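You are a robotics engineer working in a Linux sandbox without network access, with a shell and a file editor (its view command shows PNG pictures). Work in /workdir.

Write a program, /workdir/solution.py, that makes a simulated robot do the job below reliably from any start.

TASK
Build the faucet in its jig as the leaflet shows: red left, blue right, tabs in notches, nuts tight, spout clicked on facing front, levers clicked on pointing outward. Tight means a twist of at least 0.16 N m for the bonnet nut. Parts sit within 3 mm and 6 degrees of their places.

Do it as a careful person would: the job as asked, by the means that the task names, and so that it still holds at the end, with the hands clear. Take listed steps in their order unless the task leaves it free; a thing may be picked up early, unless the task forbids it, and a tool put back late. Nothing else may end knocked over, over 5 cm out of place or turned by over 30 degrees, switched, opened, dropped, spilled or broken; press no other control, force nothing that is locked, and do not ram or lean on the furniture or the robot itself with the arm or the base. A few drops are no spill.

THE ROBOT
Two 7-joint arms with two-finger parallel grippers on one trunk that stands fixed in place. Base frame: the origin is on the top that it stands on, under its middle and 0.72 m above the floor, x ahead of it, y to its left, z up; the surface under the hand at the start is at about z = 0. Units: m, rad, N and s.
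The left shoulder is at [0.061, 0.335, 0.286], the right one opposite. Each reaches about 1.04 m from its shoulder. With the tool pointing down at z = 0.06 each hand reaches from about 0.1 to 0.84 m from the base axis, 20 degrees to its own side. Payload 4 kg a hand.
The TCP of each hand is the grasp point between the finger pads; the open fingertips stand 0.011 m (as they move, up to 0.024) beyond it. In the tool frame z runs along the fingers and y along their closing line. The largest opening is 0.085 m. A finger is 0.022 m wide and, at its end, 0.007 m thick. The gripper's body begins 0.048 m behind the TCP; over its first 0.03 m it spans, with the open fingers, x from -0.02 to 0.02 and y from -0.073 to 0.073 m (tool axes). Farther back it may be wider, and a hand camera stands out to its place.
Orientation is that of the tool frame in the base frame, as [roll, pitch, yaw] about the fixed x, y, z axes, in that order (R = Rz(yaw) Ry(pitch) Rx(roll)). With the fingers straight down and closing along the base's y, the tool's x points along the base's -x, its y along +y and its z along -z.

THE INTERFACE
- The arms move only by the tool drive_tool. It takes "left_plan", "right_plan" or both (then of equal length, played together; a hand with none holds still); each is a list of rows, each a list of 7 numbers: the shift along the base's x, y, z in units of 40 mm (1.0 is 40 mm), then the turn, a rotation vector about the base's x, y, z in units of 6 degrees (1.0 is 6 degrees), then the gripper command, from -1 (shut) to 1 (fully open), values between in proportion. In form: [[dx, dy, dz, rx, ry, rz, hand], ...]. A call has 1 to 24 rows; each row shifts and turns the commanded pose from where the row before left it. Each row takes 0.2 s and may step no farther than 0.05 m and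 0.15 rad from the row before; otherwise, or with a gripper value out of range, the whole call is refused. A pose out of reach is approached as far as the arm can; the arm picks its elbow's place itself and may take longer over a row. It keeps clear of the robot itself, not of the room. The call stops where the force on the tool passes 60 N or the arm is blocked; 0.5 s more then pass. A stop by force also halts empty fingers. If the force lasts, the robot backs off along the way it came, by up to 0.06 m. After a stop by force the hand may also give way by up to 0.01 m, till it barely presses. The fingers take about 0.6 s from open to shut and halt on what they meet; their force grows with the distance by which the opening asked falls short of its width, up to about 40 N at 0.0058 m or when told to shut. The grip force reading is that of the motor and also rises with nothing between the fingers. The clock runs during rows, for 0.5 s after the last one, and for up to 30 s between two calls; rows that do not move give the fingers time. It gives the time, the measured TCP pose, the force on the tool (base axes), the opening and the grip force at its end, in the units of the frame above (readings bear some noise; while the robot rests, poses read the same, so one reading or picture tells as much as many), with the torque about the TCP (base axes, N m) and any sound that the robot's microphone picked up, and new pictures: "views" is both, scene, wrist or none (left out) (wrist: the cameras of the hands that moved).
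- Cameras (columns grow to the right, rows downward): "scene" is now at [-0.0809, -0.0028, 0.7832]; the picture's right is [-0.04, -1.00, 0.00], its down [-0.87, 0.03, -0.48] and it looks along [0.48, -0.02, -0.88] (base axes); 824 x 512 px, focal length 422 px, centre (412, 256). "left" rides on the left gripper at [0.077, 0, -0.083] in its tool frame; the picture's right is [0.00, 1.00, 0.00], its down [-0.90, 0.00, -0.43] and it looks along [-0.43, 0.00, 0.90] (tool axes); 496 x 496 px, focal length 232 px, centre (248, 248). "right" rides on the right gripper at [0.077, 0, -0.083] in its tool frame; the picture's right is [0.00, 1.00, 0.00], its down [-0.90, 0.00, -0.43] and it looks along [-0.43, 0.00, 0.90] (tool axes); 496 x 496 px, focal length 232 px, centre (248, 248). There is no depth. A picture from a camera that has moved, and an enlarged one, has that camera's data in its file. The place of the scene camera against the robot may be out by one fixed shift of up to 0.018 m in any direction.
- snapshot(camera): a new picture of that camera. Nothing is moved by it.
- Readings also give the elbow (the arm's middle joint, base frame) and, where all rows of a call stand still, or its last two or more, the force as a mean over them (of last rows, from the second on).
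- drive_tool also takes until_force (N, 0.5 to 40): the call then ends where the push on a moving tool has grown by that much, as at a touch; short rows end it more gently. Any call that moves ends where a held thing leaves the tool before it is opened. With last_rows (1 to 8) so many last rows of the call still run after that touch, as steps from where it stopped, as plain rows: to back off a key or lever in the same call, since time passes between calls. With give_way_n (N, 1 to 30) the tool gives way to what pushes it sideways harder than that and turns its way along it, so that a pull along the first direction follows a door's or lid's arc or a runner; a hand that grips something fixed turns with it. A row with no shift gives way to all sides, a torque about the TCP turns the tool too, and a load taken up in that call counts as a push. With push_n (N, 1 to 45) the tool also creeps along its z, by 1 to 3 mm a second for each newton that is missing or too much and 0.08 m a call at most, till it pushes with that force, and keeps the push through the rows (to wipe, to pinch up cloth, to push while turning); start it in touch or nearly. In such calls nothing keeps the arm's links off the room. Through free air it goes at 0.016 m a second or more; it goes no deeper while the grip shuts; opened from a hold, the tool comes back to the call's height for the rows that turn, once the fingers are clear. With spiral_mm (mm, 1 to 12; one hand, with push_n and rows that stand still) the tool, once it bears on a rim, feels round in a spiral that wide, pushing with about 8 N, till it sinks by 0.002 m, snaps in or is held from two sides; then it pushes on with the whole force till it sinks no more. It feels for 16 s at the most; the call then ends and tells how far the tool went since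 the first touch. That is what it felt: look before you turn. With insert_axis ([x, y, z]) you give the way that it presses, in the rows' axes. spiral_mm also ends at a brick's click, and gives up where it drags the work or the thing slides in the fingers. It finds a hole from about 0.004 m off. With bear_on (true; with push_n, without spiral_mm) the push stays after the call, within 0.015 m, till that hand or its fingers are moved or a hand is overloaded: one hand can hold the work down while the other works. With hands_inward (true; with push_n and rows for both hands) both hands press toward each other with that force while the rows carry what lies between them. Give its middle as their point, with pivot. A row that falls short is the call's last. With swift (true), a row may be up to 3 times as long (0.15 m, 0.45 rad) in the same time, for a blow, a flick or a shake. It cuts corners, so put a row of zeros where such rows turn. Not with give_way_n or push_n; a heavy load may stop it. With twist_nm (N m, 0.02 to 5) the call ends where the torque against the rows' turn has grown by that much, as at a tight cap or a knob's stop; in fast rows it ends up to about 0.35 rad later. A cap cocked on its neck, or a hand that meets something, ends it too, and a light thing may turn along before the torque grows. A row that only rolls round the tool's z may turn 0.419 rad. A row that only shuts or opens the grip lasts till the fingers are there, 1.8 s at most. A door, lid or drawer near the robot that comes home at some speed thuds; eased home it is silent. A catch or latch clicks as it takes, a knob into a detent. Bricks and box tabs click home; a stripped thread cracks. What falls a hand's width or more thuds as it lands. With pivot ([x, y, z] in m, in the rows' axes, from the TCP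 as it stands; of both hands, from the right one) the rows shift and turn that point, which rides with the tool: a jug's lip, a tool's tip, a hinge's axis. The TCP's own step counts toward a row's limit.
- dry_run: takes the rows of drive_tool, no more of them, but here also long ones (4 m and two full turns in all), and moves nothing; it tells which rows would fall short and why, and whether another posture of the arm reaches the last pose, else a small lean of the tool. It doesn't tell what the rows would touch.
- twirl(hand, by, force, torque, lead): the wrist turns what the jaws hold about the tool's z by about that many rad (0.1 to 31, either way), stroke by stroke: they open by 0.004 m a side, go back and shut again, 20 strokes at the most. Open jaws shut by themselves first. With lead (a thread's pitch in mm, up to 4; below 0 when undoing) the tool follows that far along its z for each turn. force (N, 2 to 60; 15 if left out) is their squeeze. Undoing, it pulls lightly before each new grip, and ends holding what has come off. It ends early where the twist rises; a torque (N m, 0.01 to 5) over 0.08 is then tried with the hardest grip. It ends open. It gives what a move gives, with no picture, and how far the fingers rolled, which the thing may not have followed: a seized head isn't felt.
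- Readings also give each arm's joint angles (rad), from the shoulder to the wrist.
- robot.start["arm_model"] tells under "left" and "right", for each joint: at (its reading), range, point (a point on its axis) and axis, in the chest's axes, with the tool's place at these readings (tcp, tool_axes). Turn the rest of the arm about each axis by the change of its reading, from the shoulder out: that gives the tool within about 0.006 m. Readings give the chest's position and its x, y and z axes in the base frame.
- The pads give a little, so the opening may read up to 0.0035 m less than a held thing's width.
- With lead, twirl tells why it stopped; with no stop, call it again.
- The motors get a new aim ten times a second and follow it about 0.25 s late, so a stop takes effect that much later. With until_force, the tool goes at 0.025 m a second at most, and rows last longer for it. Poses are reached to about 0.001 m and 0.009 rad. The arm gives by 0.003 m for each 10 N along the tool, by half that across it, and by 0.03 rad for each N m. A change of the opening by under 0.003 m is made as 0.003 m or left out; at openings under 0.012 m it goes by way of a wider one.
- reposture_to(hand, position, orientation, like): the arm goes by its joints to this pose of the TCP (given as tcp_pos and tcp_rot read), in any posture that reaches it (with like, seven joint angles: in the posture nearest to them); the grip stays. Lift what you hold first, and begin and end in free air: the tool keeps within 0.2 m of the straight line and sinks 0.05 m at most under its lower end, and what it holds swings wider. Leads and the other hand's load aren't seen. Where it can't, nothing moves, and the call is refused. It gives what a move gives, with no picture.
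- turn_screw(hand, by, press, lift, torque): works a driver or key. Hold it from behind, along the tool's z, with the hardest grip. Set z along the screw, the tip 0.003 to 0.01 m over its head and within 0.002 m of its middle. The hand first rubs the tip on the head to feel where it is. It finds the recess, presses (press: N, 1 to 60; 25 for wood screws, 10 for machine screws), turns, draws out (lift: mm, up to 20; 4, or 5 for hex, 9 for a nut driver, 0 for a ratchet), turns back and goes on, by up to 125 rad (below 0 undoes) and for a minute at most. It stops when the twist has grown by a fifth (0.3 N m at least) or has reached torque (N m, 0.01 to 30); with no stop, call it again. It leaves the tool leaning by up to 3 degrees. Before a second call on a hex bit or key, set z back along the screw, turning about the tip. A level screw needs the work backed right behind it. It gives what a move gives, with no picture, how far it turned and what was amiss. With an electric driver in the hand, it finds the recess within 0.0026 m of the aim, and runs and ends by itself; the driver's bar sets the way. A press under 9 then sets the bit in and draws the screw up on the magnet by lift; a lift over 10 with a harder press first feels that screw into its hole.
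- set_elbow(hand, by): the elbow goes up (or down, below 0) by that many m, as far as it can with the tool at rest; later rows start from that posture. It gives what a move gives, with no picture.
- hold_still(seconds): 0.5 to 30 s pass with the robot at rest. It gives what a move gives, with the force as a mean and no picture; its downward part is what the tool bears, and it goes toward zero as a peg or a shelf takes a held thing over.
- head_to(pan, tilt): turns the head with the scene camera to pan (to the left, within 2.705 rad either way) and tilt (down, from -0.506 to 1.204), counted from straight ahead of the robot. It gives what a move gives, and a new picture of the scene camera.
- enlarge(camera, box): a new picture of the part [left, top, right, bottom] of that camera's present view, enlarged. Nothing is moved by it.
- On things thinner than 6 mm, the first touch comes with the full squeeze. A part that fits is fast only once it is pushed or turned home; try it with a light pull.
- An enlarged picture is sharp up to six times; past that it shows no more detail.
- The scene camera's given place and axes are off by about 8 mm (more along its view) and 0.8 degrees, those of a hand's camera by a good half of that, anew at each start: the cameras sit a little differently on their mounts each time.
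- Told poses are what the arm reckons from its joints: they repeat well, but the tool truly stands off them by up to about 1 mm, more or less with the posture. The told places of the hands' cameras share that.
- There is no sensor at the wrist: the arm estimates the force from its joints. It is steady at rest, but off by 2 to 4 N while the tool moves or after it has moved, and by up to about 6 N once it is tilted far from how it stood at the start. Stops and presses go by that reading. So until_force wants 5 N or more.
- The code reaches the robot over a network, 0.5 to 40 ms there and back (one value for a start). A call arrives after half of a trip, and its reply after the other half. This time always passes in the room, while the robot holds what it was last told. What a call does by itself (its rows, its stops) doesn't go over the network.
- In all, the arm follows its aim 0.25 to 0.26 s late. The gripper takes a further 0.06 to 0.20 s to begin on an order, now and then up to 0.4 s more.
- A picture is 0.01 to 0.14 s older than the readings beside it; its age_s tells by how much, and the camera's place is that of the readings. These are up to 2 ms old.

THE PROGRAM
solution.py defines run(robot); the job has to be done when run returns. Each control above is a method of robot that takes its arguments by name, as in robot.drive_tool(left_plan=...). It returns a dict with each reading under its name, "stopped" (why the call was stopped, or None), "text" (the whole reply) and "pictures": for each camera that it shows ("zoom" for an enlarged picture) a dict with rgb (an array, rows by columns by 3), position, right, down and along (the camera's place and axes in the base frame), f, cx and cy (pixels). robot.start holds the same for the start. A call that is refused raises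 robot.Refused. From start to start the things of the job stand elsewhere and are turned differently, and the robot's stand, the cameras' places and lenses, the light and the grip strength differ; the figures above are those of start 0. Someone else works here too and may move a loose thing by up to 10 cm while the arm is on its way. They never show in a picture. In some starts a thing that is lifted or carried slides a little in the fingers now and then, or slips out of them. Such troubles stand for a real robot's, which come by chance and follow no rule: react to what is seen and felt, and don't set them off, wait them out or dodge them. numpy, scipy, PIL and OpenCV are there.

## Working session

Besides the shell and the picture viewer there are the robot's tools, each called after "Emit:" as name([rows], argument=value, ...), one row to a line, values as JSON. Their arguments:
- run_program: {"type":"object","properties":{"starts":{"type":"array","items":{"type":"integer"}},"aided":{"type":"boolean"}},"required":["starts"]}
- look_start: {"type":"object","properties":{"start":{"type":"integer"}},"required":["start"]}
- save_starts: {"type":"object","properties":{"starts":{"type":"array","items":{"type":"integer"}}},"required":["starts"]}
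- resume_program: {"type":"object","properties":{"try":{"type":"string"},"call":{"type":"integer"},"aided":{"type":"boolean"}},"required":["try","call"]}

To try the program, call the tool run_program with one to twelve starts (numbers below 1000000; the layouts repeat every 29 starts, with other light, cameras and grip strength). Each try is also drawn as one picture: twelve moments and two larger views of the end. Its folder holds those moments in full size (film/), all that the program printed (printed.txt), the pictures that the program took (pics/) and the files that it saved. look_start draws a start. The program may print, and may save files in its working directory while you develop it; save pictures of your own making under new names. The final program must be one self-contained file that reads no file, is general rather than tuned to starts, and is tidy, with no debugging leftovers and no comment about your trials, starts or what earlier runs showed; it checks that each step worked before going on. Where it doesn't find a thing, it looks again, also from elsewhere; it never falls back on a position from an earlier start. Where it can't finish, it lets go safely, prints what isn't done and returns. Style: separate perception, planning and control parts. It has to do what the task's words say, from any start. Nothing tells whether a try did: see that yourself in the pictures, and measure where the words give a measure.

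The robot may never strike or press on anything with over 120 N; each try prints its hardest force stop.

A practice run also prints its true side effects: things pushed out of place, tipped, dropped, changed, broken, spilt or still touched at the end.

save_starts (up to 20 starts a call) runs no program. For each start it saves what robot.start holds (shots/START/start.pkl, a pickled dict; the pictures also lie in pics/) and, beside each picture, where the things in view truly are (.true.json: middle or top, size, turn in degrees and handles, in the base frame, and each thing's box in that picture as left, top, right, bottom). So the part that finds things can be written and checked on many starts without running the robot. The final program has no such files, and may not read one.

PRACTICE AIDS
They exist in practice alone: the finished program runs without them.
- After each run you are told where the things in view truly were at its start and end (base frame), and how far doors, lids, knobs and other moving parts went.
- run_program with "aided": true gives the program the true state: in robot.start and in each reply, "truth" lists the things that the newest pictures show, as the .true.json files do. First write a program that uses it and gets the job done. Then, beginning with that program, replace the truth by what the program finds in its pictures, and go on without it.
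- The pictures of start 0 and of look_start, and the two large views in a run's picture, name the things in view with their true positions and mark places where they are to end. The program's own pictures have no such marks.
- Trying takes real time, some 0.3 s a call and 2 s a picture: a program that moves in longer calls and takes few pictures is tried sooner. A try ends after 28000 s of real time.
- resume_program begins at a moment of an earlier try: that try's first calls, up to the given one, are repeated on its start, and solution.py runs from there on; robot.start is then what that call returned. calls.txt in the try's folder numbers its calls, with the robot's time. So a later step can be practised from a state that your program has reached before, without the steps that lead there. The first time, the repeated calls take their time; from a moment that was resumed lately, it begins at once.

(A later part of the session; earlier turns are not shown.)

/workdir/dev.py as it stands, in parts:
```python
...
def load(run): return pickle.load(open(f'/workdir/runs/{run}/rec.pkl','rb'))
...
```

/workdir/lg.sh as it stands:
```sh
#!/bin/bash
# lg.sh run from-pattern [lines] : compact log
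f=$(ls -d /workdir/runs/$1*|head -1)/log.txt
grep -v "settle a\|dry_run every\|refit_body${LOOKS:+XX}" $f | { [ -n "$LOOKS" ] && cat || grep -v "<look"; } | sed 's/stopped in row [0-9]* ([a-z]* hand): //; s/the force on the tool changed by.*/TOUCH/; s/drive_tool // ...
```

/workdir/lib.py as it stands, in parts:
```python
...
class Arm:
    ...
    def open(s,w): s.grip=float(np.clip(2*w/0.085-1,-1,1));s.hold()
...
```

```bash
cd /workdir && LOOKS=1 ./lg.sh 022_start24 "fill left ring" 42; echo; grep -n "60 N\|passed\|force limit" runs/022_*/log.txt | cut -c1-220 | head
```

```text
 184 fill left ring ==================== t 246.3 cpu 38.89 wait 360.49
 184 inspect
 186 <look 34 [216.1 -83.5 186.6 -0.1 -0.2 -89.9] 
 188 <look 35 [72.5 -179.1 186. 0. -0.2 -90. ] 
 188 <locate ring 0.7 [169.5 -81.9 20.9 0. -0.4] ERR[-0.5 0.1 0.8 0. 0. ] 
 189 <plan_step mounts True cost 3.22 w 23.2 lean 0.1 open 37.2 37.2 [169.5 -81.9 45.4 0. -0. -120.4] [327.8 -61.8 114.7 -0.1 -0. -135.2] 
 189 take
 193 <look 36 [168.1 -82.3 91.7 0. 0.2 -120.3] 
 193 <quality 0.79 [169.4 -82.1 20.9 0. -0.4] ERR[-0.6 -0.1 0.8 0. 0. ] 
 196 . {'until_force': 9} t 259.7 [169.9 -82.1 44.5] F [0.4 0.5 1. ] w 37.9 None 
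 199 SETBACK take the fingers did not close on the part
 199 make_safe
 199 inspect
 203 <look 37 [216.9 -129.7 186.2 0.2 0.1 -120.2] 
 205 <look 38 [72.9 -178.2 186.1 0.2 0.1 -89.8] 
 205 <locate ring 0.66 [168.8 -82.1 21.3 0. 0.6] ERR[-0.2 -0.1 1.3 0. 0. ] 
 206 <plan_step mounts True cost 3.16 w 23.2 lean 0.1 open 37.2 37.2 [168.8 -82.1 45.8 -0. -0. -104.4] [327.8 -61.8 114.7 -0.1 -0. -135.2] 
 206 take
 210 <look 39 [168. -82. 91.8 -0.1 0.1 -104.5] 
 210 <quality 0.71 [168.8 -82.3 21.3 0. 0.6] ERR[-0.2 -0.3 1.2 0. 0. ] 
 212 . {'until_force': 9} t 277.4 [169.2 -82.6 45.4] F [-0.2 -0.6 2.6] w 37.2 None 
 215 SETBACK take the fingers did not close on the part
 215 make_safe
 215 inspect
 219 <look 40 [120.7 -82.5 185.7 0.1 0. -90. ] 
 221 <look 41 [216.4 -227.1 186.1 0.1 0.2 -90.1] 
 221 <locate ring 0.71 [168.6 -81.9 21.5 0. 0. ] ERR[-0.4 0.1 1.5 0. 0. ] 
 222 <plan_step mounts True cost 3.15 w 23.2 lean 0.1 open 37.2 37.2 [168.6 -81.9 46. 0. 0. -90. ] [327.8 -61.8 114.7 -0.1 -0. -135.2] 
 222 take
 226 <look 42 [167.7 -82.9 91.3 -0.2 0.1 -90. ] 
 226 <quality 0.66 [168.7 -82.1 21.5 0. 0. ] ERR[-0.3 -0.1 1.4 0. 0. ] 
 229 . {'until_force': 9} t 295.9 [168.8 -82.3 46.1] F [-0.2 -0.2 1.2] w 37.9 None 
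 232 SETBACK take the fingers did not close on the part
 232 make_safe
 232 inspect
 236 <look 43 [120.3 -82.6 185.6 -0.1 0. -90. ] 
 238 <look 44 [216.2 -226.7 185.3 0.1 0.1 -90. ] 
 238 <locate ring 0.67 [170. -83. 21.9 0. -0. ] ERR[-1. 0. 1.8 0. 0. ] 
 239 <plan_step mounts True cost 3.23 w 23.2 lean 0.1 open 37.2 37.2 [170. -83. 46.4 -0. -0. -180. ] [327.8 -61.8 114.7 -0.1 -0. -135.2] 
 239 take
 243 <look 45 [169.5 -83.4 91.7 0.1 0.1 -179.8] 
 243 <quality 0.6 [170.9 -83.4 21.8 0. -0. ] ERR[-0.1 -0.4 1.8 0. 0. ] 

runs/022_start10/log.txt:115:  93   . drive_tool {} t 140.9 [468.5  60.  115.6] F [-1.6  0.9  2.9] w 8.7 stopped in row 1 (left hand): the force on the tool passed its limit a 
runs/022_start10/log.txt:116:  93   bear aim [468.5  60.  115.6] at [468.5  60.  115.6] F [-1.6  0.9  2.9] stopped in row 1 (left hand): the force on the tool passed its limit at 60 N (the readings are from after the sto
runs/022_start24/log.txt:243: 263   . drive_tool {} t 335.6 [170.2 -79.1  49.4] F [-0.5  0.   1.4] w 0.0 stopped in row 1 (right hand): the force on the tool passed its limit  
```

```bash
cd /workdir && sed -n 194,201p runs/022_start24/calls.txt | cut -c1-250; ls runs/022_start24; LOOKS=1 ./lg.sh 022_start24 "look 45" 75 | grep -v "<look\|make_safe\|inspect$"; grep -h "<take opening" runs/022*/log.txt | awk '{print $6,$4}' | sort -n | awk '{a[$1]=a[$1]" "$2} END{for(k in a) print k,":",a[k]}'; grep -h "<calibrate" runs/02*/log.txt | cut -c1-200
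```

```text
194 256.7 s drive_tool
195 257.4 s drive_tool
196 259.7 s drive_tool
197 260.8 s drive_tool
198 262.4 s drive_tool
199 263.7 s drive_tool
200 265.3 s drive_tool
201 266.2 s drive_tool
calls.txt
film
film.png
log.txt
looks.pkl
pics
printed.txt
solution.py
 243 <quality 0.6 [170.9 -83.4 21.8 0. -0. ] ERR[-0.1 -0.4 1.8 0. 0. ] 
 245 . {'until_force': 9} t 316.0 [170.4 -83.4 46.3] F [-0.2 0.2 0.1] w 37.6 None 
 248 SETBACK take the fingers did not close on the part
 254 <locate ring 0.68 [170.2 -81.9 20.8 0. 0. ] ERR[-0.8 0.1 0.7 0. 0. ] 
 255 <plan_step mounts True cost 3.36 w 23.2 lean 0.1 open 37.2 37.2 [170.2 -81.9 45.3 0. -0. -150. ] [327.8 -61.8 114.7 -0.1 -0. -135.2] 
 255 take
 259 <quality 0.42 [170.2 -82.1 20.7 0. 0. ] ERR[-0.8 -0.1 0.7 0. 0. ] 
 261 . {'until_force': 9} t 333.9 [170.3 -82.9 45.2] F [-1.3 0.2 0.4] w 37.2 None 
 263 . {} t 335.6 [170.2 -79.1 49.4] F [-0.5 0. 1.4] w 0.0 the force on the tool passed its limit 
 265 SETBACK take the fingers did not close on the part
 271 <locate ring 0.57 [170. -81.9 21.5 0. 2.5] ERR[-0. 0.1 1.4 0. 0. ] 
 272 <plan_step mounts True cost 3.22 w 23.2 lean 0.1 open 37.2 37.2 [170. -81.9 46. -0. -0. -132.5] [327.8 -61.8 114.7 -0.1 -0. -135.2] 
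 272 take
 276 <quality 0.72 [170.3 -81.8 21.4 0. 2.5] ERR[0.3 0.2 1.4 0. 0. ] 
 277 . {'until_force': 9} t 353.2 [170.1 -81.9 45.3] F [-1.8 0.9 2.7] w 37.6 None 
 280 SETBACK take the fingers did not close on the part
 286 <locate ring 0.7 [171. -81.9 20.6 0. 2.5] ERR[-0. 0.1 0.5 0. 0. ] 
 287 <plan_step mounts True cost 3.43 w 23.2 lean 0.1 open 37.2 37.2 [171. -81.9 45.1 0. -0. -162.5] [327.8 -61.8 114.7 -0.1 -0. -135.2] 
 287 take
 291 <quality 0.64 [171. -81.9 20.5 0. 2.5] ERR[-0. 0.1 0.5 0. 0. ] 
 293 . {'until_force': 9} t 372.8 [170.2 -82.2 45.4] F [-1. 1.7 -0.2] w 37.6 None 
 295 <take opening 22.8 of 23.2 
 297 insert
 300 <fit_in_hand 0.8 change [-0.8 -0.4 -0.4] [0.2 -0.6 -0. ] ERR[-1. 0.8 0.5 0.6 0. ] 
 302 <hold_at miss [-0.1 0.4 0.6] [-0.4 0.3 -0.1] 
 303 . {'until_force': 6} t 384.1 [329.3 -61.1 115.1] F [-1.1 0.3 1.4] w 22.8 TOUCH
 303 <push_on at [0.4 0.7 0.5 0. ] 
 303 drive_home
 305 examine
 311 <refit_body 0.65 [380. -62.1 0.4 0.1 0. ] 
 311 <locate ring 0.25 [328.3 -61.6 90.4 0. 30.3] ERR[-0.7 0.4 0.3 0. 0. ] 
 311 <examine off place [0.8 0. 0.1 0. ] fast False ERR[-0.7 0.4 0.3 0. 0. ] (3.5s)
 311 fill right ring ==================== t 394.6 cpu 49.05 wait 589.5
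 315 <locate ring 0.66 [170.4 -16.9 21.5 0. 0. ] ERR[-0.6 0.1 1.5 0. 0. ] 
 316 <plan_step mounts True cost 3.25 w 23.2 lean 0.12 open 29.2 37.2 [170.4 -16.9 46. -0. 0. -150. ] [431. -61.9 114.9 -0.1 -0. -135. ] 
 316 take
 320 <quality 0.75 [170.2 -16.8 21.5 0. 0. ] ERR[-0.8 0.2 1.4 0. 0. ] 
 323 . {'until_force': 9} t 406.9 [170.2 -17.2 45.9] F [1.2 0.3 1.5] w 29.3 None 
 324 . {} t 408.3 [171.2 -16.5 50. ] F [-1.4 1.9 0.8] w 0.0 the held thing left the tool; the comma 
 326 SETBACK take the fingers did not close on the part
 332 <locate ring 0.72 [169.6 -16.5 20.2 0. 0. ] ERR[-0.4 0.5 0.2 0. 0. ] 
 333 <plan_step mounts True cost 3.69 w 23.2 lean 0.12 open 37.2 37.2 [169.6 -16.5 44.7 0. 0. -135. ] [431. -61.9 114.9 -0.1 -0. -135. ] 
 333 take
 337 <quality 0.77 [169.5 -16.8 20.2 0. 0. ] ERR[-0.5 0.2 0.2 0. 0. ] 
 338 . {'until_force': 9} t 424.5 [169.4 -16.5 44.4] F [-0.1 0.5 0.6] w 37.6 None 
 339 <take opening 22.3 of 23.2 
 341 insert
35.2 :  35.5
8.8 :  8.4 8.4 8.7 8.7 8.7 8.7 8.7 8.7 8.8 8.8 8.8 8.8 8.8 8.8 8.8 8.8 8.8 8.8 8.8 8.8 8.9 8.9 8.9 8.9
23.2 :  22.0 22.3 22.4 22.4 22.4 22.4 22.5 22.5 22.8 23.2 23.2 23.2
31 :  30.7 30.8 30.8 30.8 30.8 30.8 30.8 30.8 30.8 30.8 30.8 30.8 30.9 30.9 31.2
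60.0 :  60.0
34 :  32.4 33.6 33.6 33.6 33.6 34.0 34.0 34.0 34.0
  33  <calibrate 0.7 [ 420.1   61.6   -0.2    0.1 -180. ] [420.   -8.4  -0.    0.  180. ] [ 1.7 -2.8  1.2] [ 0.6 -0.1  0.1] 
  32  <calibrate 0.65 [ 420.    61.8    0.1    0.  -180. ] [419.9  -8.4  -0.    0.  180. ] [-1.2 -0.7  0.8] [-0.4  0.4  0.2] 
  34  <calibrate 0.66 [420.3  62.1  -0.1   0.1 180. ] [420.   -7.8  -0.    0.  180. ] [-4.6 -0.8  1. ] [ 0.3  0.3 -0.2] 
  31  <calibrate 0.72 [380.4 -62.7   0.1   0.1  -0.1] [380.4   7.5  -0.    0.   -0.1] [ 0.1 -5.  -0.1] [-0.2 -0.  -0. ] 
  31  <calibrate 0.7 [420.3  62.4   0.    0.1 179.9] [420.5  -7.9  -0.    0.  179.9] [-7.8  4.3 -6.2] [-0.5 -0.1  0.4] 
  31  <calibrate 0.71 [419.2  62.3  -0.    0.1 179.9] [419.   -7.4  -0.    0.  179.9] [-1.6  1.6  4.2] [ 0.1 -0.5  0.4] 
  31  <calibrate 0.65 [ 420.1   61.4   -0.     0.1 -180. ] [420.2  -9.4   0.    0.  180. ] [-1.6 -2.   0.4] [-0.7  0.5  0.2] 
  32  <calibrate 0.66 [379.3 -62.6   0.    0.1   0.1] [378.7   7.3  -0.    0.    0.1] [-4.3 -0.5  1.3] [ 0.3  0.9 -0.4] 
  33  <calibrate 0.7 [ 419.6   62.2   -0.1    0.1 -180. ] [ 419.5   -8.1   -0.     0.  -180. ] [-1.3 -1.9 -0.9] [ 0.  -0.7  0.1] 
  29  <calibrate 0.71 [380.1 -62.9   0.1   0.2   0. ] [379.8   7.4  -0.    0.   -0. ] [-4.7  1.6  3. ] [-0.6  0.3  0.1] 
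```

```bash
cd /workdir && sed -n 100,125p runs/022_start10/log.txt | cut -c1-170 | sed 's/  */ /g'; echo; for s in 0 2 3 7 11 24; do grep -h "bear aim" runs/022_start$s/log.txt | sed 's/.*F \[//; s/\].*//' | awk '{printf "%s ", $3} END{print ""}'; done
```

```text
 81 settle asked [0. 0.4 0.1] [-0. 0. 0.] got [ 0. 0.2 -0.2] [-0. 0. -0.] lag [ 0.4 -0.8 -0.2] [-0. 0.1 -0.2]
 81 <hold_at miss [-0. -0.4 -0.3] [ 0.1 -0.5 0.2] 
 82 . drive_tool {'until_force': 6} t 132.6 [469. 59.2 135.8] F [-0.8 1.1 2.6] w 8.7 stopped in row 5 (left hand): the force on the tool changed by as much 
 82 <push_on at [ 0.2 17.1 0.6 0.2] 
 82 drive_home
 83 bear aim [469. 59.2 131.8] at [468.8 59.2 135.7] F [-0.8 2.1 9.4] 
 84 bear aim [469.1 59.2 127.8] at [469.2 59.3 133.9] F [-2.8 2.5 13.1] 
 85 bear aim [468.9 59.3 123.8] at [469. 59.4 131.8] F [-0.4 1.4 16.1] 
 86 bear aim [468.9 59.1 119.8] at [469. 59.3 131.5] F [-2.5 2.6 23.8] 
 87 bear aim [468.8 59.1 115.8] at [468.9 59.3 128. ] F [-1.3 2.4 22.5] 
 88 bear aim [468.9 59.1 111.8] at [469. 59.4 123.4] F [-2.6 2.2 22.2] 
 89 bear aim [468.8 59. 107.8] at [468.8 59.3 119.9] F [-2.6 1.7 23.7] 
 90 bear aim [468.8 59. 103.8] at [469.3 59.3 118. ] F [-3.1 3.3 29.2] 
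 91 bear aim [468.5 59. 99.8] at [469.3 59.3 118. ] F [-5.3 4.7 37. ] 
 92 bear aim [468.1 59.2 95.8] at [469.3 59.3 117.9] F [-5.8 6.1 43.6] 
 93 . drive_tool {} t 140.9 [468.5 60. 115.6] F [-1.6 0.9 2.9] w 8.7 stopped in row 1 (left hand): the force on the tool passed its limit a 
 93 bear aim [468.5 60. 115.6] at [468.5 60. 115.6] F [-1.6 0.9 2.9] stopped in row 1 (left hand): the force on the tool passed its limit at 60 N (the readings a
 94 bear aim [468.5 60. 115.6] at [468.8 59.6 115.6] F [-1. 1.2 2.6] 
 96 examine
 100 <look 23 [420.1 13.6 185. -0.2 -0.4 210.1] 
 102 <look 24 [324.7 13.9 184.5 -0. -0.1 240.1] 
 102 <refit_body 0.65 [420.1 62.8 0.1 0.1 179.8] 
 102 <locate red cartridge 0.65 [471.5 62. 64.6 0. 89.6] ERR[ 0.5 0. 0.6 0. -0.4] 
 102 <examine off place [ 0.7 0.4 0.1 -0.2] fast False ERR[ 0.5 0. 0.6 0. -0.4] (3.8s)
 102 fill right cartridge ==================== t 152.7 cpu 29.43 wait 214.87
 102 inspect

5.1 8.4 13.5 13.6 13.7 14.8 24.3 32.9 38.3 -1.5 
9.5 12.6 16.7 21.4 20.9 20.7 20.7 27.6 30.7 0.4 8.9 9.5 16.6 17. 17.5 17.6 22.6 31.6 34.6 2. 
3.9 7.5 12.7 11.9 14. 14.1 21. 28. 32. -2.6 8.1 9.1 14.3 13.3 13.5 15.2 25.4 29.8 -1.9 
2.7 7.9 8.9 9.3 8.2 11.5 21.5 27.1 33.5 -6.3 7.4 7.6 15. 15.2 16.5 15.5 21.4 28.7 31.9 1.9 
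5.9 9. 14.4 15.8 15.1 14.1 17.5 25.1 32.5 40.4 45.8 47.1 46.6 48.7 -2.5 8.5 8.9 16. 18.8 18.9 18.6 21.4 29.2 37.8 41.4 0.4 
9.7 11.9 15.5 15.6 15.2 17.9 26.3 34.8 35.9 -2. 1.3 10.1 11.2 12.9 11.4 14.6 23.3 30.9 32.6 -1.1 
```

```bash
cd /workdir && LOOKS=1 ./lg.sh 022_start7 "fill right nut" 45 | grep -v "make_safe\|inspect$"; echo; LOOKS=1 ./lg.sh 022_start10 "fill right cartridge" 22 | grep -v "make_safe\|inspect$"
```

```text
 196 fill right nut ==================== t 376.3 cpu 39.26 wait 778.64
 198 <look 41 [104.8 -61. 185.3 0.1 -0.3 -180.1] 
 202 <look 42 [104.5 35.7 184.7 -0. -0.1 -120.1] 
 202 <locate nut 0.68 [105.4 -12.6 12.2 0. -0.2] ERR[0.4 -0.6 0.2 0. -0.2] 
 203 <plan_step mounts False cost 4.51 w 31 lean 0.0 open 45 45 [114.4 -17.8 39.6 15.1 25.9 -210.2] [478.6 -202.5 27.4 -15. 26. -150. ] 
 203 take
 207 <look 43 [133.9 -29.8 78.5 15.1 26. -210.3] 
 207 <quality 0.8 [105.9 -13. 12.1 0.4 -0.1] ERR[0.9 -1. 0.2 0.4 -0.1] 
 208 . {'until_force': 9} t 396.4 [113.8 -18.5 39.3] F [-1.2 -1.6 -0.2] w 44.8 None 
 212 SETBACK take the fingers did not close on the part
 216 <look 44 [106.4 -61.4 185.4 0.3 -0. -180.2] 
 220 <look 45 [58. 130.7 184.3 0. -0.4 -210.1] 
 220 <locate nut 0.0 [105.1 -20.8 22.1 3.4 1.9] ERR[18.7 39.9 10.1 3.4 1.9] 
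 220 <locate nut 0.01 [90.5 -24.4 40.2 163.3 -179.7] ERR[2.2 36.4 12.5 163.3 0.3] 
 220 survey
 225 <look 46 [149.6 -48.1 309.5 -0. -0.4 -270. ] 
 227 <look 47 [240.1 -48.4 310.1 -0. -0.1 -270. ] 
 229 <look 48 [334.4 -48.1 309.6 -0.1 -0.1 -269.9] 
 231 <look 49 [424.8 -48.4 309.2 -0.1 -0.1 -270. ] 
 233 <look 50 [519.5 -48.2 309.6 -0.1 -0.1 -270. ] 
 235 <look 51 [609.3 -48.4 309.1 -0.1 -0.1 -270. ] 
 235 <locate rod 0.68 [160.2 52.9 13. 0. 0.5] ERR[0.2 -0.1 1. 0. 0. ] 
 235 <locate red lever 0.6 [665.4 -77.5 11.3 0. 89.8] ERR[0.5 -0.5 -0.7 0. -0.2] 
 235 <locate blue lever 0.64 [605.3 -77.3 11.3 0. 90.3] ERR[0.2 -0.3 -0.7 0. 0.3] 
 235 <locate spout 0.46 [340.5 57.4 13.3 0. -0.1] ERR[0.3 -0.7 0. 0. -0.1] 
 235 <locate collar 0.44 [300.7 -131.5 8.9 33.4 -89.9] ERR[-0.3 -0.5 0. -0.6 0. ] 
 235 <locate bell 0.43 [542.1 36.5 10.1 0. 178.9] ERR[0.1 0.5 -1.9 0. 0. ] 
 235 <locate bell 0.38 [620.3 -141. 6.7 18.6 -88.7] ERR[0.5 -0.3 -0.5 -0.4 0. ] 
 235 spot_parts
 235 <locate nut 0.56 [85.2 -60.7 11.7 0. 0.4] ERR[-0.8 0.3 -0.2 0. 0.4] 
 235 <locate nut 0.56 [85. -60.6 11.1 0. 0.3] ERR[-1. 0.4 -0.8 0. 0.3] 
 235 <spot_parts ['nut'] (1.3s)
 235 spot_parts
 235 <spot_parts [] 
 239 <look 52 [229.2 -11.1 184.3 -0.1 -0. 0.1] 
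 242 <look 53 [84.5 -107. 185. -0.1 -0.2 0.1] 
 242 <locate nut 0.74 [86. -61.7 11.7 0. 60.3] ERR[-0. -0.7 -0.3 0. 0.3] 
 243 <plan_step mounts False cost 3.64 w 31 lean 0.0 open 45 45 [92.1 -65.2 40.6 9.9 17.4 -209.7] [475.8 -204.1 28.9 -10. 17.3 -150. ] 
 243 take
 250 <look 54 [106. -71.7 82.5 9.8 17.4 -209.7] 

 102 fill right cartridge ==================== t 152.7 cpu 29.43 wait 214.87
 104 <look 25 [640.4 4.6 184.5 -0.1 -0. 210.1] 
 106 <look 26 [688.4 196.9 184.9 -0.2 -0.1 210.1] 
 106 <locate blue cartridge 0.58 [754.6 4.7 8.4 89.8 90.8] ERR[-0.4 0.1 -0.5 -0.2 0. ] 
 107 <plan_step mounts False cost 15.62 w 8.8 lean 89.8 open 22.8 22.8 [786.6 11.3 31.4 -14.4 -15.6 182.8] [482.8 213.2 31.9 -14.4 -15.6 182.8] (6.0s)
 107 take
 111 <look 27 [775.3 21.7 72.9 -14.5 -15.7 182.9] 
 111 <quality 0.01 [754.6 5.6 8.4 89.8 91. ] ERR[-24.4 -52.8 -1.5 -5.2 0. ] 
 111 SETBACK take the part is no longer where it was
 115 <look 28 [689.4 100.1 184.5 -0.3 -0.1 179.9] 
 117 <look 29 [640.5 3.6 184.3 0. -0. 120. ] 
 117 <locate blue cartridge 0.01 [743.9 3.3 0.2 90.9 91.2] ERR[-38.1 -63.3 -9.3 0.9 0. ] 
 117 <locate blue cartridge 0.01 [794.3 53.9 -0. 87.4 -3.8] ERR[-20.7 -42.9 -7.7 -2.6 0. ] (1.7s)
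 117 survey
 120 <look 30 [644.7 47.9 305.1 0. -0.5 270.1] 
 123 <look 31 [560.9 45.8 310.5 0.1 -0.4 270. ] 
 125 <look 32 [466.3 45.9 309.2 0.1 -0.4 270. ] 
 127 <look 33 [375.7 45.6 309.6 0.1 -0.4 270. ] 
```

```bash
cd /workdir && LOOKS=1 ./lg.sh 022_start0 "fill right cart" 45 | grep -v "make_safe\|inspect$" | cut -c1-150
```

```text
 72 fill right cartridge ==================== t 106.9 cpu 24.24 wait 151.86
 75 <look 16 [13.5 -129.5 186. 0.1 0.2 -179.9] 
 77 <look 17 [-131.1 -130.4 185.9 -0.1 0.3 -119.8] 
 77 <locate blue cartridge 0.56 [43.8 -81.9 10.2 90.4 -89.9] ERR[-0.2 0.1 1. 0.4 0. ] 
 78 dry_run right hand would fall short: row 4, 6, 7, 8, 9, 10 (row 4: the arm would meet the robot's body; short by 0.027 m and 0.0 rad; another post
 79 dry_run right hand would fall short: row 3, 5, 6, 7, 8, 9 (row 3: the arm would meet the robot's body; short by 0.025 m and 0.0 rad; another postu
 80 dry_run right hand would fall short: row 4 (row 4: the arm would meet the robot's body; short by 0.027 m and 0.0 rad; another posture of the arm r
 81 dry_run right hand would fall short: row 3, 5, 6, 7, 8 (row 3: the arm would meet the robot's body; short by 0.025 m and 0.0 rad; another posture 
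 82 <plan_step mounts False cost 20.24 w 60.0 lean 90.39 open 74.0 74.0 [13.7 -81.9 22.6 0. -0.4 90.1] [470.3 -207.7 21.6 0.3 0.3 -134.9] (6.9s)
 82 take
 85 . {} t 131.5 [345.9 -148. 185.6] F [0.6 1.2 1.1] w 74.5 None ['right hand out of reach, approached as far as the arm can: row 22 (row 22: joint 3,
 86 . {} t 132.4 [325.1 -144.1 186.6] F [0.7 1.5 1. ] w 74.5 None ['right hand out of reach, approached as far as the arm can: row 2 (row 2: joint 3, 
 87 . {} t 133.3 [306.2 -140.2 180. ] F [1. 0.8 -0.3] w 74.5 None ['right hand out of reach, approached as far as the arm can: row 2 (row 2: joint 3, 
 88 <look 18 [306.2 -140.2 180. -1.6 -1.2 30.9] 
 88 Traceback (most recent call last):
 File "solution.py", line 2195, in run
 _run(_Proxy(robot))
 ~~~~^^^^^^^^^^^^^^^
 File "solution.py", line 2085, in run
 builder.build()
 ~~~~~~~~~~~~~^^
 File "solution.py", line 2071, in build
 self.fill(place)
 ~~~~~~~~~^^^^^^^
 File "solution.py", line 2132, in g
 try: r = f(*a, **k)
 ~^^^^^^^^^
 File "solution.py", line 2027, in fill
 part = self.fetch(place)
 File "solution.py", line 2010, in fetch
 self.take(part, transfer)
 ~~~~~~~~~^^^^^^^^^^^^^^^^
 File "solution.py", line 2132, in g
 try: r = f(*a, **k)
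 ~^^^^^^^^^
 File "solution.py", line 2132, in g
 try: r = f(*a, **k)
 ~^^^^^^^^^
 File "solution.py", line 1868, in take
 if quality(part, [view], others) < 0.8 * LEAST_QUALITY or np.linalg.norm((part.pose - before)[:3, 3]) > 3.5:
 ~~~~~~~^^^^^^^^^^^^^^^^^^^^^^
 File "solution.py", line 2132, in g
 try: r = f(*a, **k)
 ~^^^^^^^^^
```

```bash
cd /workdir && grep -n "" runs/022_start0/log.txt | sed -n '/fill right cart/,/Traceback/p' | grep "dry_run\|out of reach" | cut -c1-420 | sed 's/  */ /g'; python - <<'E'
import pickle,numpy as np
np.set_printoptions(precision=3,suppress=True)
s=pickle.load(open('/workdir/shots/0/start.pkl','rb'))
for h in ('left','right'):
    m=s['arm_model'][h]
    for k in m: print(h,k,np.array(m[k]).tolist() if k in('range','at','tcp','tool_axes') else np.round(m[k],3).tolist())
E
```

```text
90: 78 dry_run right hand would fall short: row 4, 6, 7, 8, 9, 10 (row 4: the arm would meet the robot's body; short by 0.027 m and 0.0 rad; another posture of the arm reaches the last pose)
91: 79 dry_run right hand would fall short: row 3, 5, 6, 7, 8, 9 (row 3: the arm would meet the robot's body; short by 0.025 m and 0.0 rad; another posture of the arm reaches the last pose)
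92: 80 dry_run right hand would fall short: row 4 (row 4: the arm would meet the robot's body; short by 0.027 m and 0.0 rad; another posture of the arm reaches the last pose)
93: 81 dry_run right hand would fall short: row 3, 5, 6, 7, 8 (row 3: the arm would meet the robot's body; short by 0.025 m and 0.0 rad; another posture of the arm reaches the last pose)
94: 82 dry_run every row is in reach
97: 85 . drive_tool {} t 131.5 [ 345.9 -148. 185.6] F [0.6 1.2 1.1] w 74.5 None ['right hand out of reach, approached as far as the arm can: row 22 (row 22: joint 3, 7 at its end (1 is at the shoulder); short by 0.001 m and 0.105 ra']
98: 86 . drive_tool {} t 132.4 [ 325.1 -144.1 186.6] F [0.7 1.5 1. ] w 74.5 None ['right hand out of reach, approached as far as the arm can: row 2 (row 2: joint 3, 7 at its end (1 is at the shoulder); short by 0.017 m and 0.07 rad)']
99: 87 . drive_tool {} t 133.3 [ 306.2 -140.2 180. ] F [ 1. 0.8 -0.3] w 74.5 None ['right hand out of reach, approached as far as the arm can: row 2 (row 2: joint 3, 7 at its end (1 is at the shoulder); short by 0.017 m and 0.07 rad)']
left at [0.27925, 0.1679, -0.42621, 1.5242, 0.06964, 1.46416, 2.43491]
left range [[-3.05433, 3.05433], [-2.19911, 2.19911], [-3.05433, 3.05433], [0.03491, 2.53073], [-3.05433, 3.05433], [-2.04204, 2.04204], [-3.05433, 3.05433]]
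left point [[0.06, 0.33, -0.128], [0.062, 0.335, 0.0], [0.097, 0.332, 0.208], [0.127, 0.317, 0.415], [0.28, 0.178, 0.394], [0.36, 0.109, 0.382], [0.36, 0.109, 0.215]]
left axis [[0.0, 0.0, -1.0], [0.276, 0.961, 0.0], [0.161, -0.046, 0.986], [0.643, 0.763, -0.069], [0.756, -0.646, -0.106], [0.65, 0.76, 0.0], [0.0, -0.0, -1.0]]Traceback (most recent call last):
  File "<stdin>", line 6, in <module>
    return _wrapfunc(a, 'round', decimals=decimals, out=out)
    return _wrapit(obj, method, *args, **kwds)
    result = getattr(arr, method)(*args, **kwds)
numpy._core._exceptions._UFuncOutputCastingError: Cannot cast ufunc 'multiply' output from dtype('float64') to dtype('bool') with casting rule 'same_kind'
```

```bash
cd /workdir && for s in 2 3 7 10 11 24; do echo == $s; LOOKS=1 ./lg.sh 022_start$s "fill collar" 4000 | awk '/inspect$|spot_parts$|survey$|examine$/{c=$2} /<look /{lk=$3} /<locate collar/{ if ($4>0.4) print c, lk, $0}' | cut -c1-130 | awk 'NR%4==1' | head -9; done
```

```text
== 2
inspect 64  313 <locate collar 0.72 [717. -58.2 11.5 0. 0.7] ERR[-0. -0.2 -0.5 0. 0. ] 
spot_parts 90  404 <locate collar 0.51 [872.3 3.4 21.2 118.3 -5.8] ERR[441.6 -57.3 -59.1 118.3 0. ] 
spot_parts 104  435 <locate collar 0.41 [871.8 -1. 21.2 119.2 1.6] ERR[441.2 -62.4 -59.1 119.2 0. ] 
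spot_parts 137  525 <locate collar 0.53 [872. 6.3 21.1 117.9 -0.4] ERR[441.3 -54.6 -59.1 117.9 0. ] 
spot_parts 151  557 <locate collar 0.54 [872.8 -11.3 18.5 122.1 -0.5] ERR[442.5 -72.1 -62.4 122.1 0. ] 
spot_parts 165  591 <locate collar 0.53 [872. 6.1 21.3 119.7 4.6] ERR[441.4 -55.2 -59.2 119.7 0. ] 
inspect 175  615 <locate collar 0.44 [864.1 44.6 33.5 120.5 -4. ] ERR[433.6 -16.4 -47.1 120.5 0. ] 
== 3
inspect 51  257 <locate collar 0.78 [647.8 145.8 0.3 0. -6.3] ERR[-0.2 -0.2 0.3 0. 0. ] 
spot_parts 85  368 <locate collar 0.43 [871.1 3.9 21.2 118.8 6.6] ERR[440.5 -58.5 -59.1 118.8 0. ] 
spot_parts 101  408 <locate collar 0.43 [870.9 1.3 21.2 118.7 1.2] ERR[440.3 -61. -59.1 118.7 0. ] 
spot_parts 109  428 <locate collar 0.45 [871. -4.7 21.3 119.3 -4. ] ERR[440.4 -66.8 -59.1 119.3 0. ] 
spot_parts 123  460 <locate collar 0.56 [870.3 27.7 21.5 119.9 0. ] ERR[439.8 -34.3 -59. 119.9 0. ] 
spot_parts 131  480 <locate collar 0.51 [870.9 2.8 21.2 118.3 -0.8] ERR[440.3 -59.1 -59.1 118.3 0. ] 
spot_parts 139  498 <locate collar 0.41 [862.7 145.2 34. 122.1 0.7] ERR[432.4 83. -46.8 122.1 0. ] 
spot_parts 145  511 <locate collar 0.52 [869.8 28.7 21.6 121. -4.4] ERR[439.4 -33.2 -59. 121. 0. ] 
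spot_parts 159  544 <locate collar 0.5 [871.4 2.1 21.2 118.5 -5.8] ERR[440.7 -59.7 -59.1 118.5 0. ] 
== 7
inspect 63  305 <locate collar 0.72 [300.6 -132.2 9.4 32.9 -91.4] ERR[-0.4 -1.2 0.7 -0.1 0. ] 
spot_parts 87  396 <locate collar 0.49 [-72. -101.4 21.2 119.1 178.6] ERR[-442.4 -39.8 -59.1 119.1 0. ] 
spot_parts 95  419 <locate collar 0.67 [-72. -107.5 21.1 118.1 179.7] ERR[-442.3 -45.6 -59.1 118.1 0. ] 
spot_parts 114  475 <locate collar 0.82 [-72.1 -175.5 21.1 117.9 179.8] ERR[-442.4 -113.6 -59.1 117.9 0. ] 
spot_parts 114  475 <locate collar 0.68 [-72.1 -107.4 21.1 118. 179.8] ERR[-442.4 -45.4 -59.1 118. 0. ] 
== 10
inspect 75  354 <locate collar 0.8 [729.8 160.3 0.8 0. 127.1] ERR[-0.2 0.3 0.8 0. 0. ] 
spot_parts 98  439 <locate collar 0.61 [11.7 27.7 10.1 110.1 -113. ] ERR[-405.9 -23.6 -68.7 110.1 0. ] 
spot_parts 106  459 <locate collar 0.54 [871.7 31.1 21.2 118.9 -4.8] ERR[441.1 -29.9 -59.1 118.9 0. ] 
spot_parts 122  497 <locate collar 0.48 [27. 22.1 20.9 112.4 -138.1] ERR[-386.2 -32.4 -58.3 112.4 0. ] 
spot_parts 122  497 <locate collar 0.48 [27. 22.1 20.9 112.4 -138.1] ERR[-386.2 -32.4 -58.3 112.4 0. ] 
spot_parts 130  515 <locate collar 0.49 [861.6 148.1 37.5 121.9 0.7] ERR[431.3 87. -43.3 121.9 0. ] 
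spot_parts 144  551 <locate collar 0.64 [11.2 29.1 13.9 107.2 -103.7] ERR[-407.4 -21.7 -64.3 107.2 0. ] 
spot_parts 152  569 <locate collar 0.45 [868.1 136.5 27.3 119.3 0.4] ERR[437.5 75.4 -53. 119.3 0. ] 
spot_parts 166  600 <locate collar 0.42 [28.4 22.1 23.3 111.5 -145.6] ERR[-384.4 -32.8 -55.7 111.5 0. ] 
== 11
inspect 73  356 <locate collar 0.7 [592.7 151.5 1.2 0. 76.1] ERR[-0.3 -0.5 1.2 0. 0. ] 
spot_parts 100  442 <locate collar 0.58 [870.4 22. 21.3 119.6 -5.9] ERR[439.8 -38.7 -59.1 119.6 0. ] 
spot_parts 118  484 <locate collar 0.45 [870.2 0.8 21.3 119. -4.5] ERR[439.6 -60.2 -59.1 119. 0. ] 
spot_parts 142  543 <locate collar 0.48 [870.3 2.3 21.2 118.6 0.5] ERR[439.7 -58.9 -59.1 118.6 0. ] 
spot_parts 142  543 <locate collar 0.41 [870.5 -15. 21.1 117.6 0.6] ERR[439.7 -76.2 -59. 117.6 0. ] 
spot_parts 164  594 <locate collar 0.45 [870.2 0.8 21.2 118.7 5.8] ERR[439.5 -60.5 -59.1 118.7 0. ] 
spot_parts 172  612 <locate collar 0.44 [861.3 143.6 36.2 119.1 -0.3] ERR[430.7 82.6 -44.2 119.1 0. ] 
spot_parts 192  659 <locate collar 0.52 [870.8 4.3 21.2 118.5 -5.1] ERR[440.1 -56.6 -59.1 118.5 0. ] 
== 24
inspect 84  451 <locate collar 0.75 [236.9 -131.9 9.5 32.7 -89. ] ERR[-0.1 0.2 0.7 -0.3 0. ] 
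spot_parts 116  569 <locate collar 0.5 [-24. -18.4 18.2 102.5 68.4] ERR[-409.8 33.9 -59.1 102.5 0. ] 
spot_parts 124  594 <locate collar 0.6 [-73.8 -78.2 21.1 118. 179.7] ERR[-445.1 -16.2 -59. 118. 0. ] 
inspect 130  611 <locate collar 0.51 [-9.8 -24.1 5.4 117. 70.2] ERR[-394.6 28.8 -74.6 117. 0. ] 
inspect 134  619 <locate collar 0.55 [-3.6 -27.7 7.3 104.6 80. ] ERR[-385.9 23.7 -70.5 104.6 0. ] 
inspect 138  627 <locate collar 0.6 [-0.4 -26.2 6.6 110.9 89.2] ERR[-382. 25.6 -72.4 110.9 0. ] 
```

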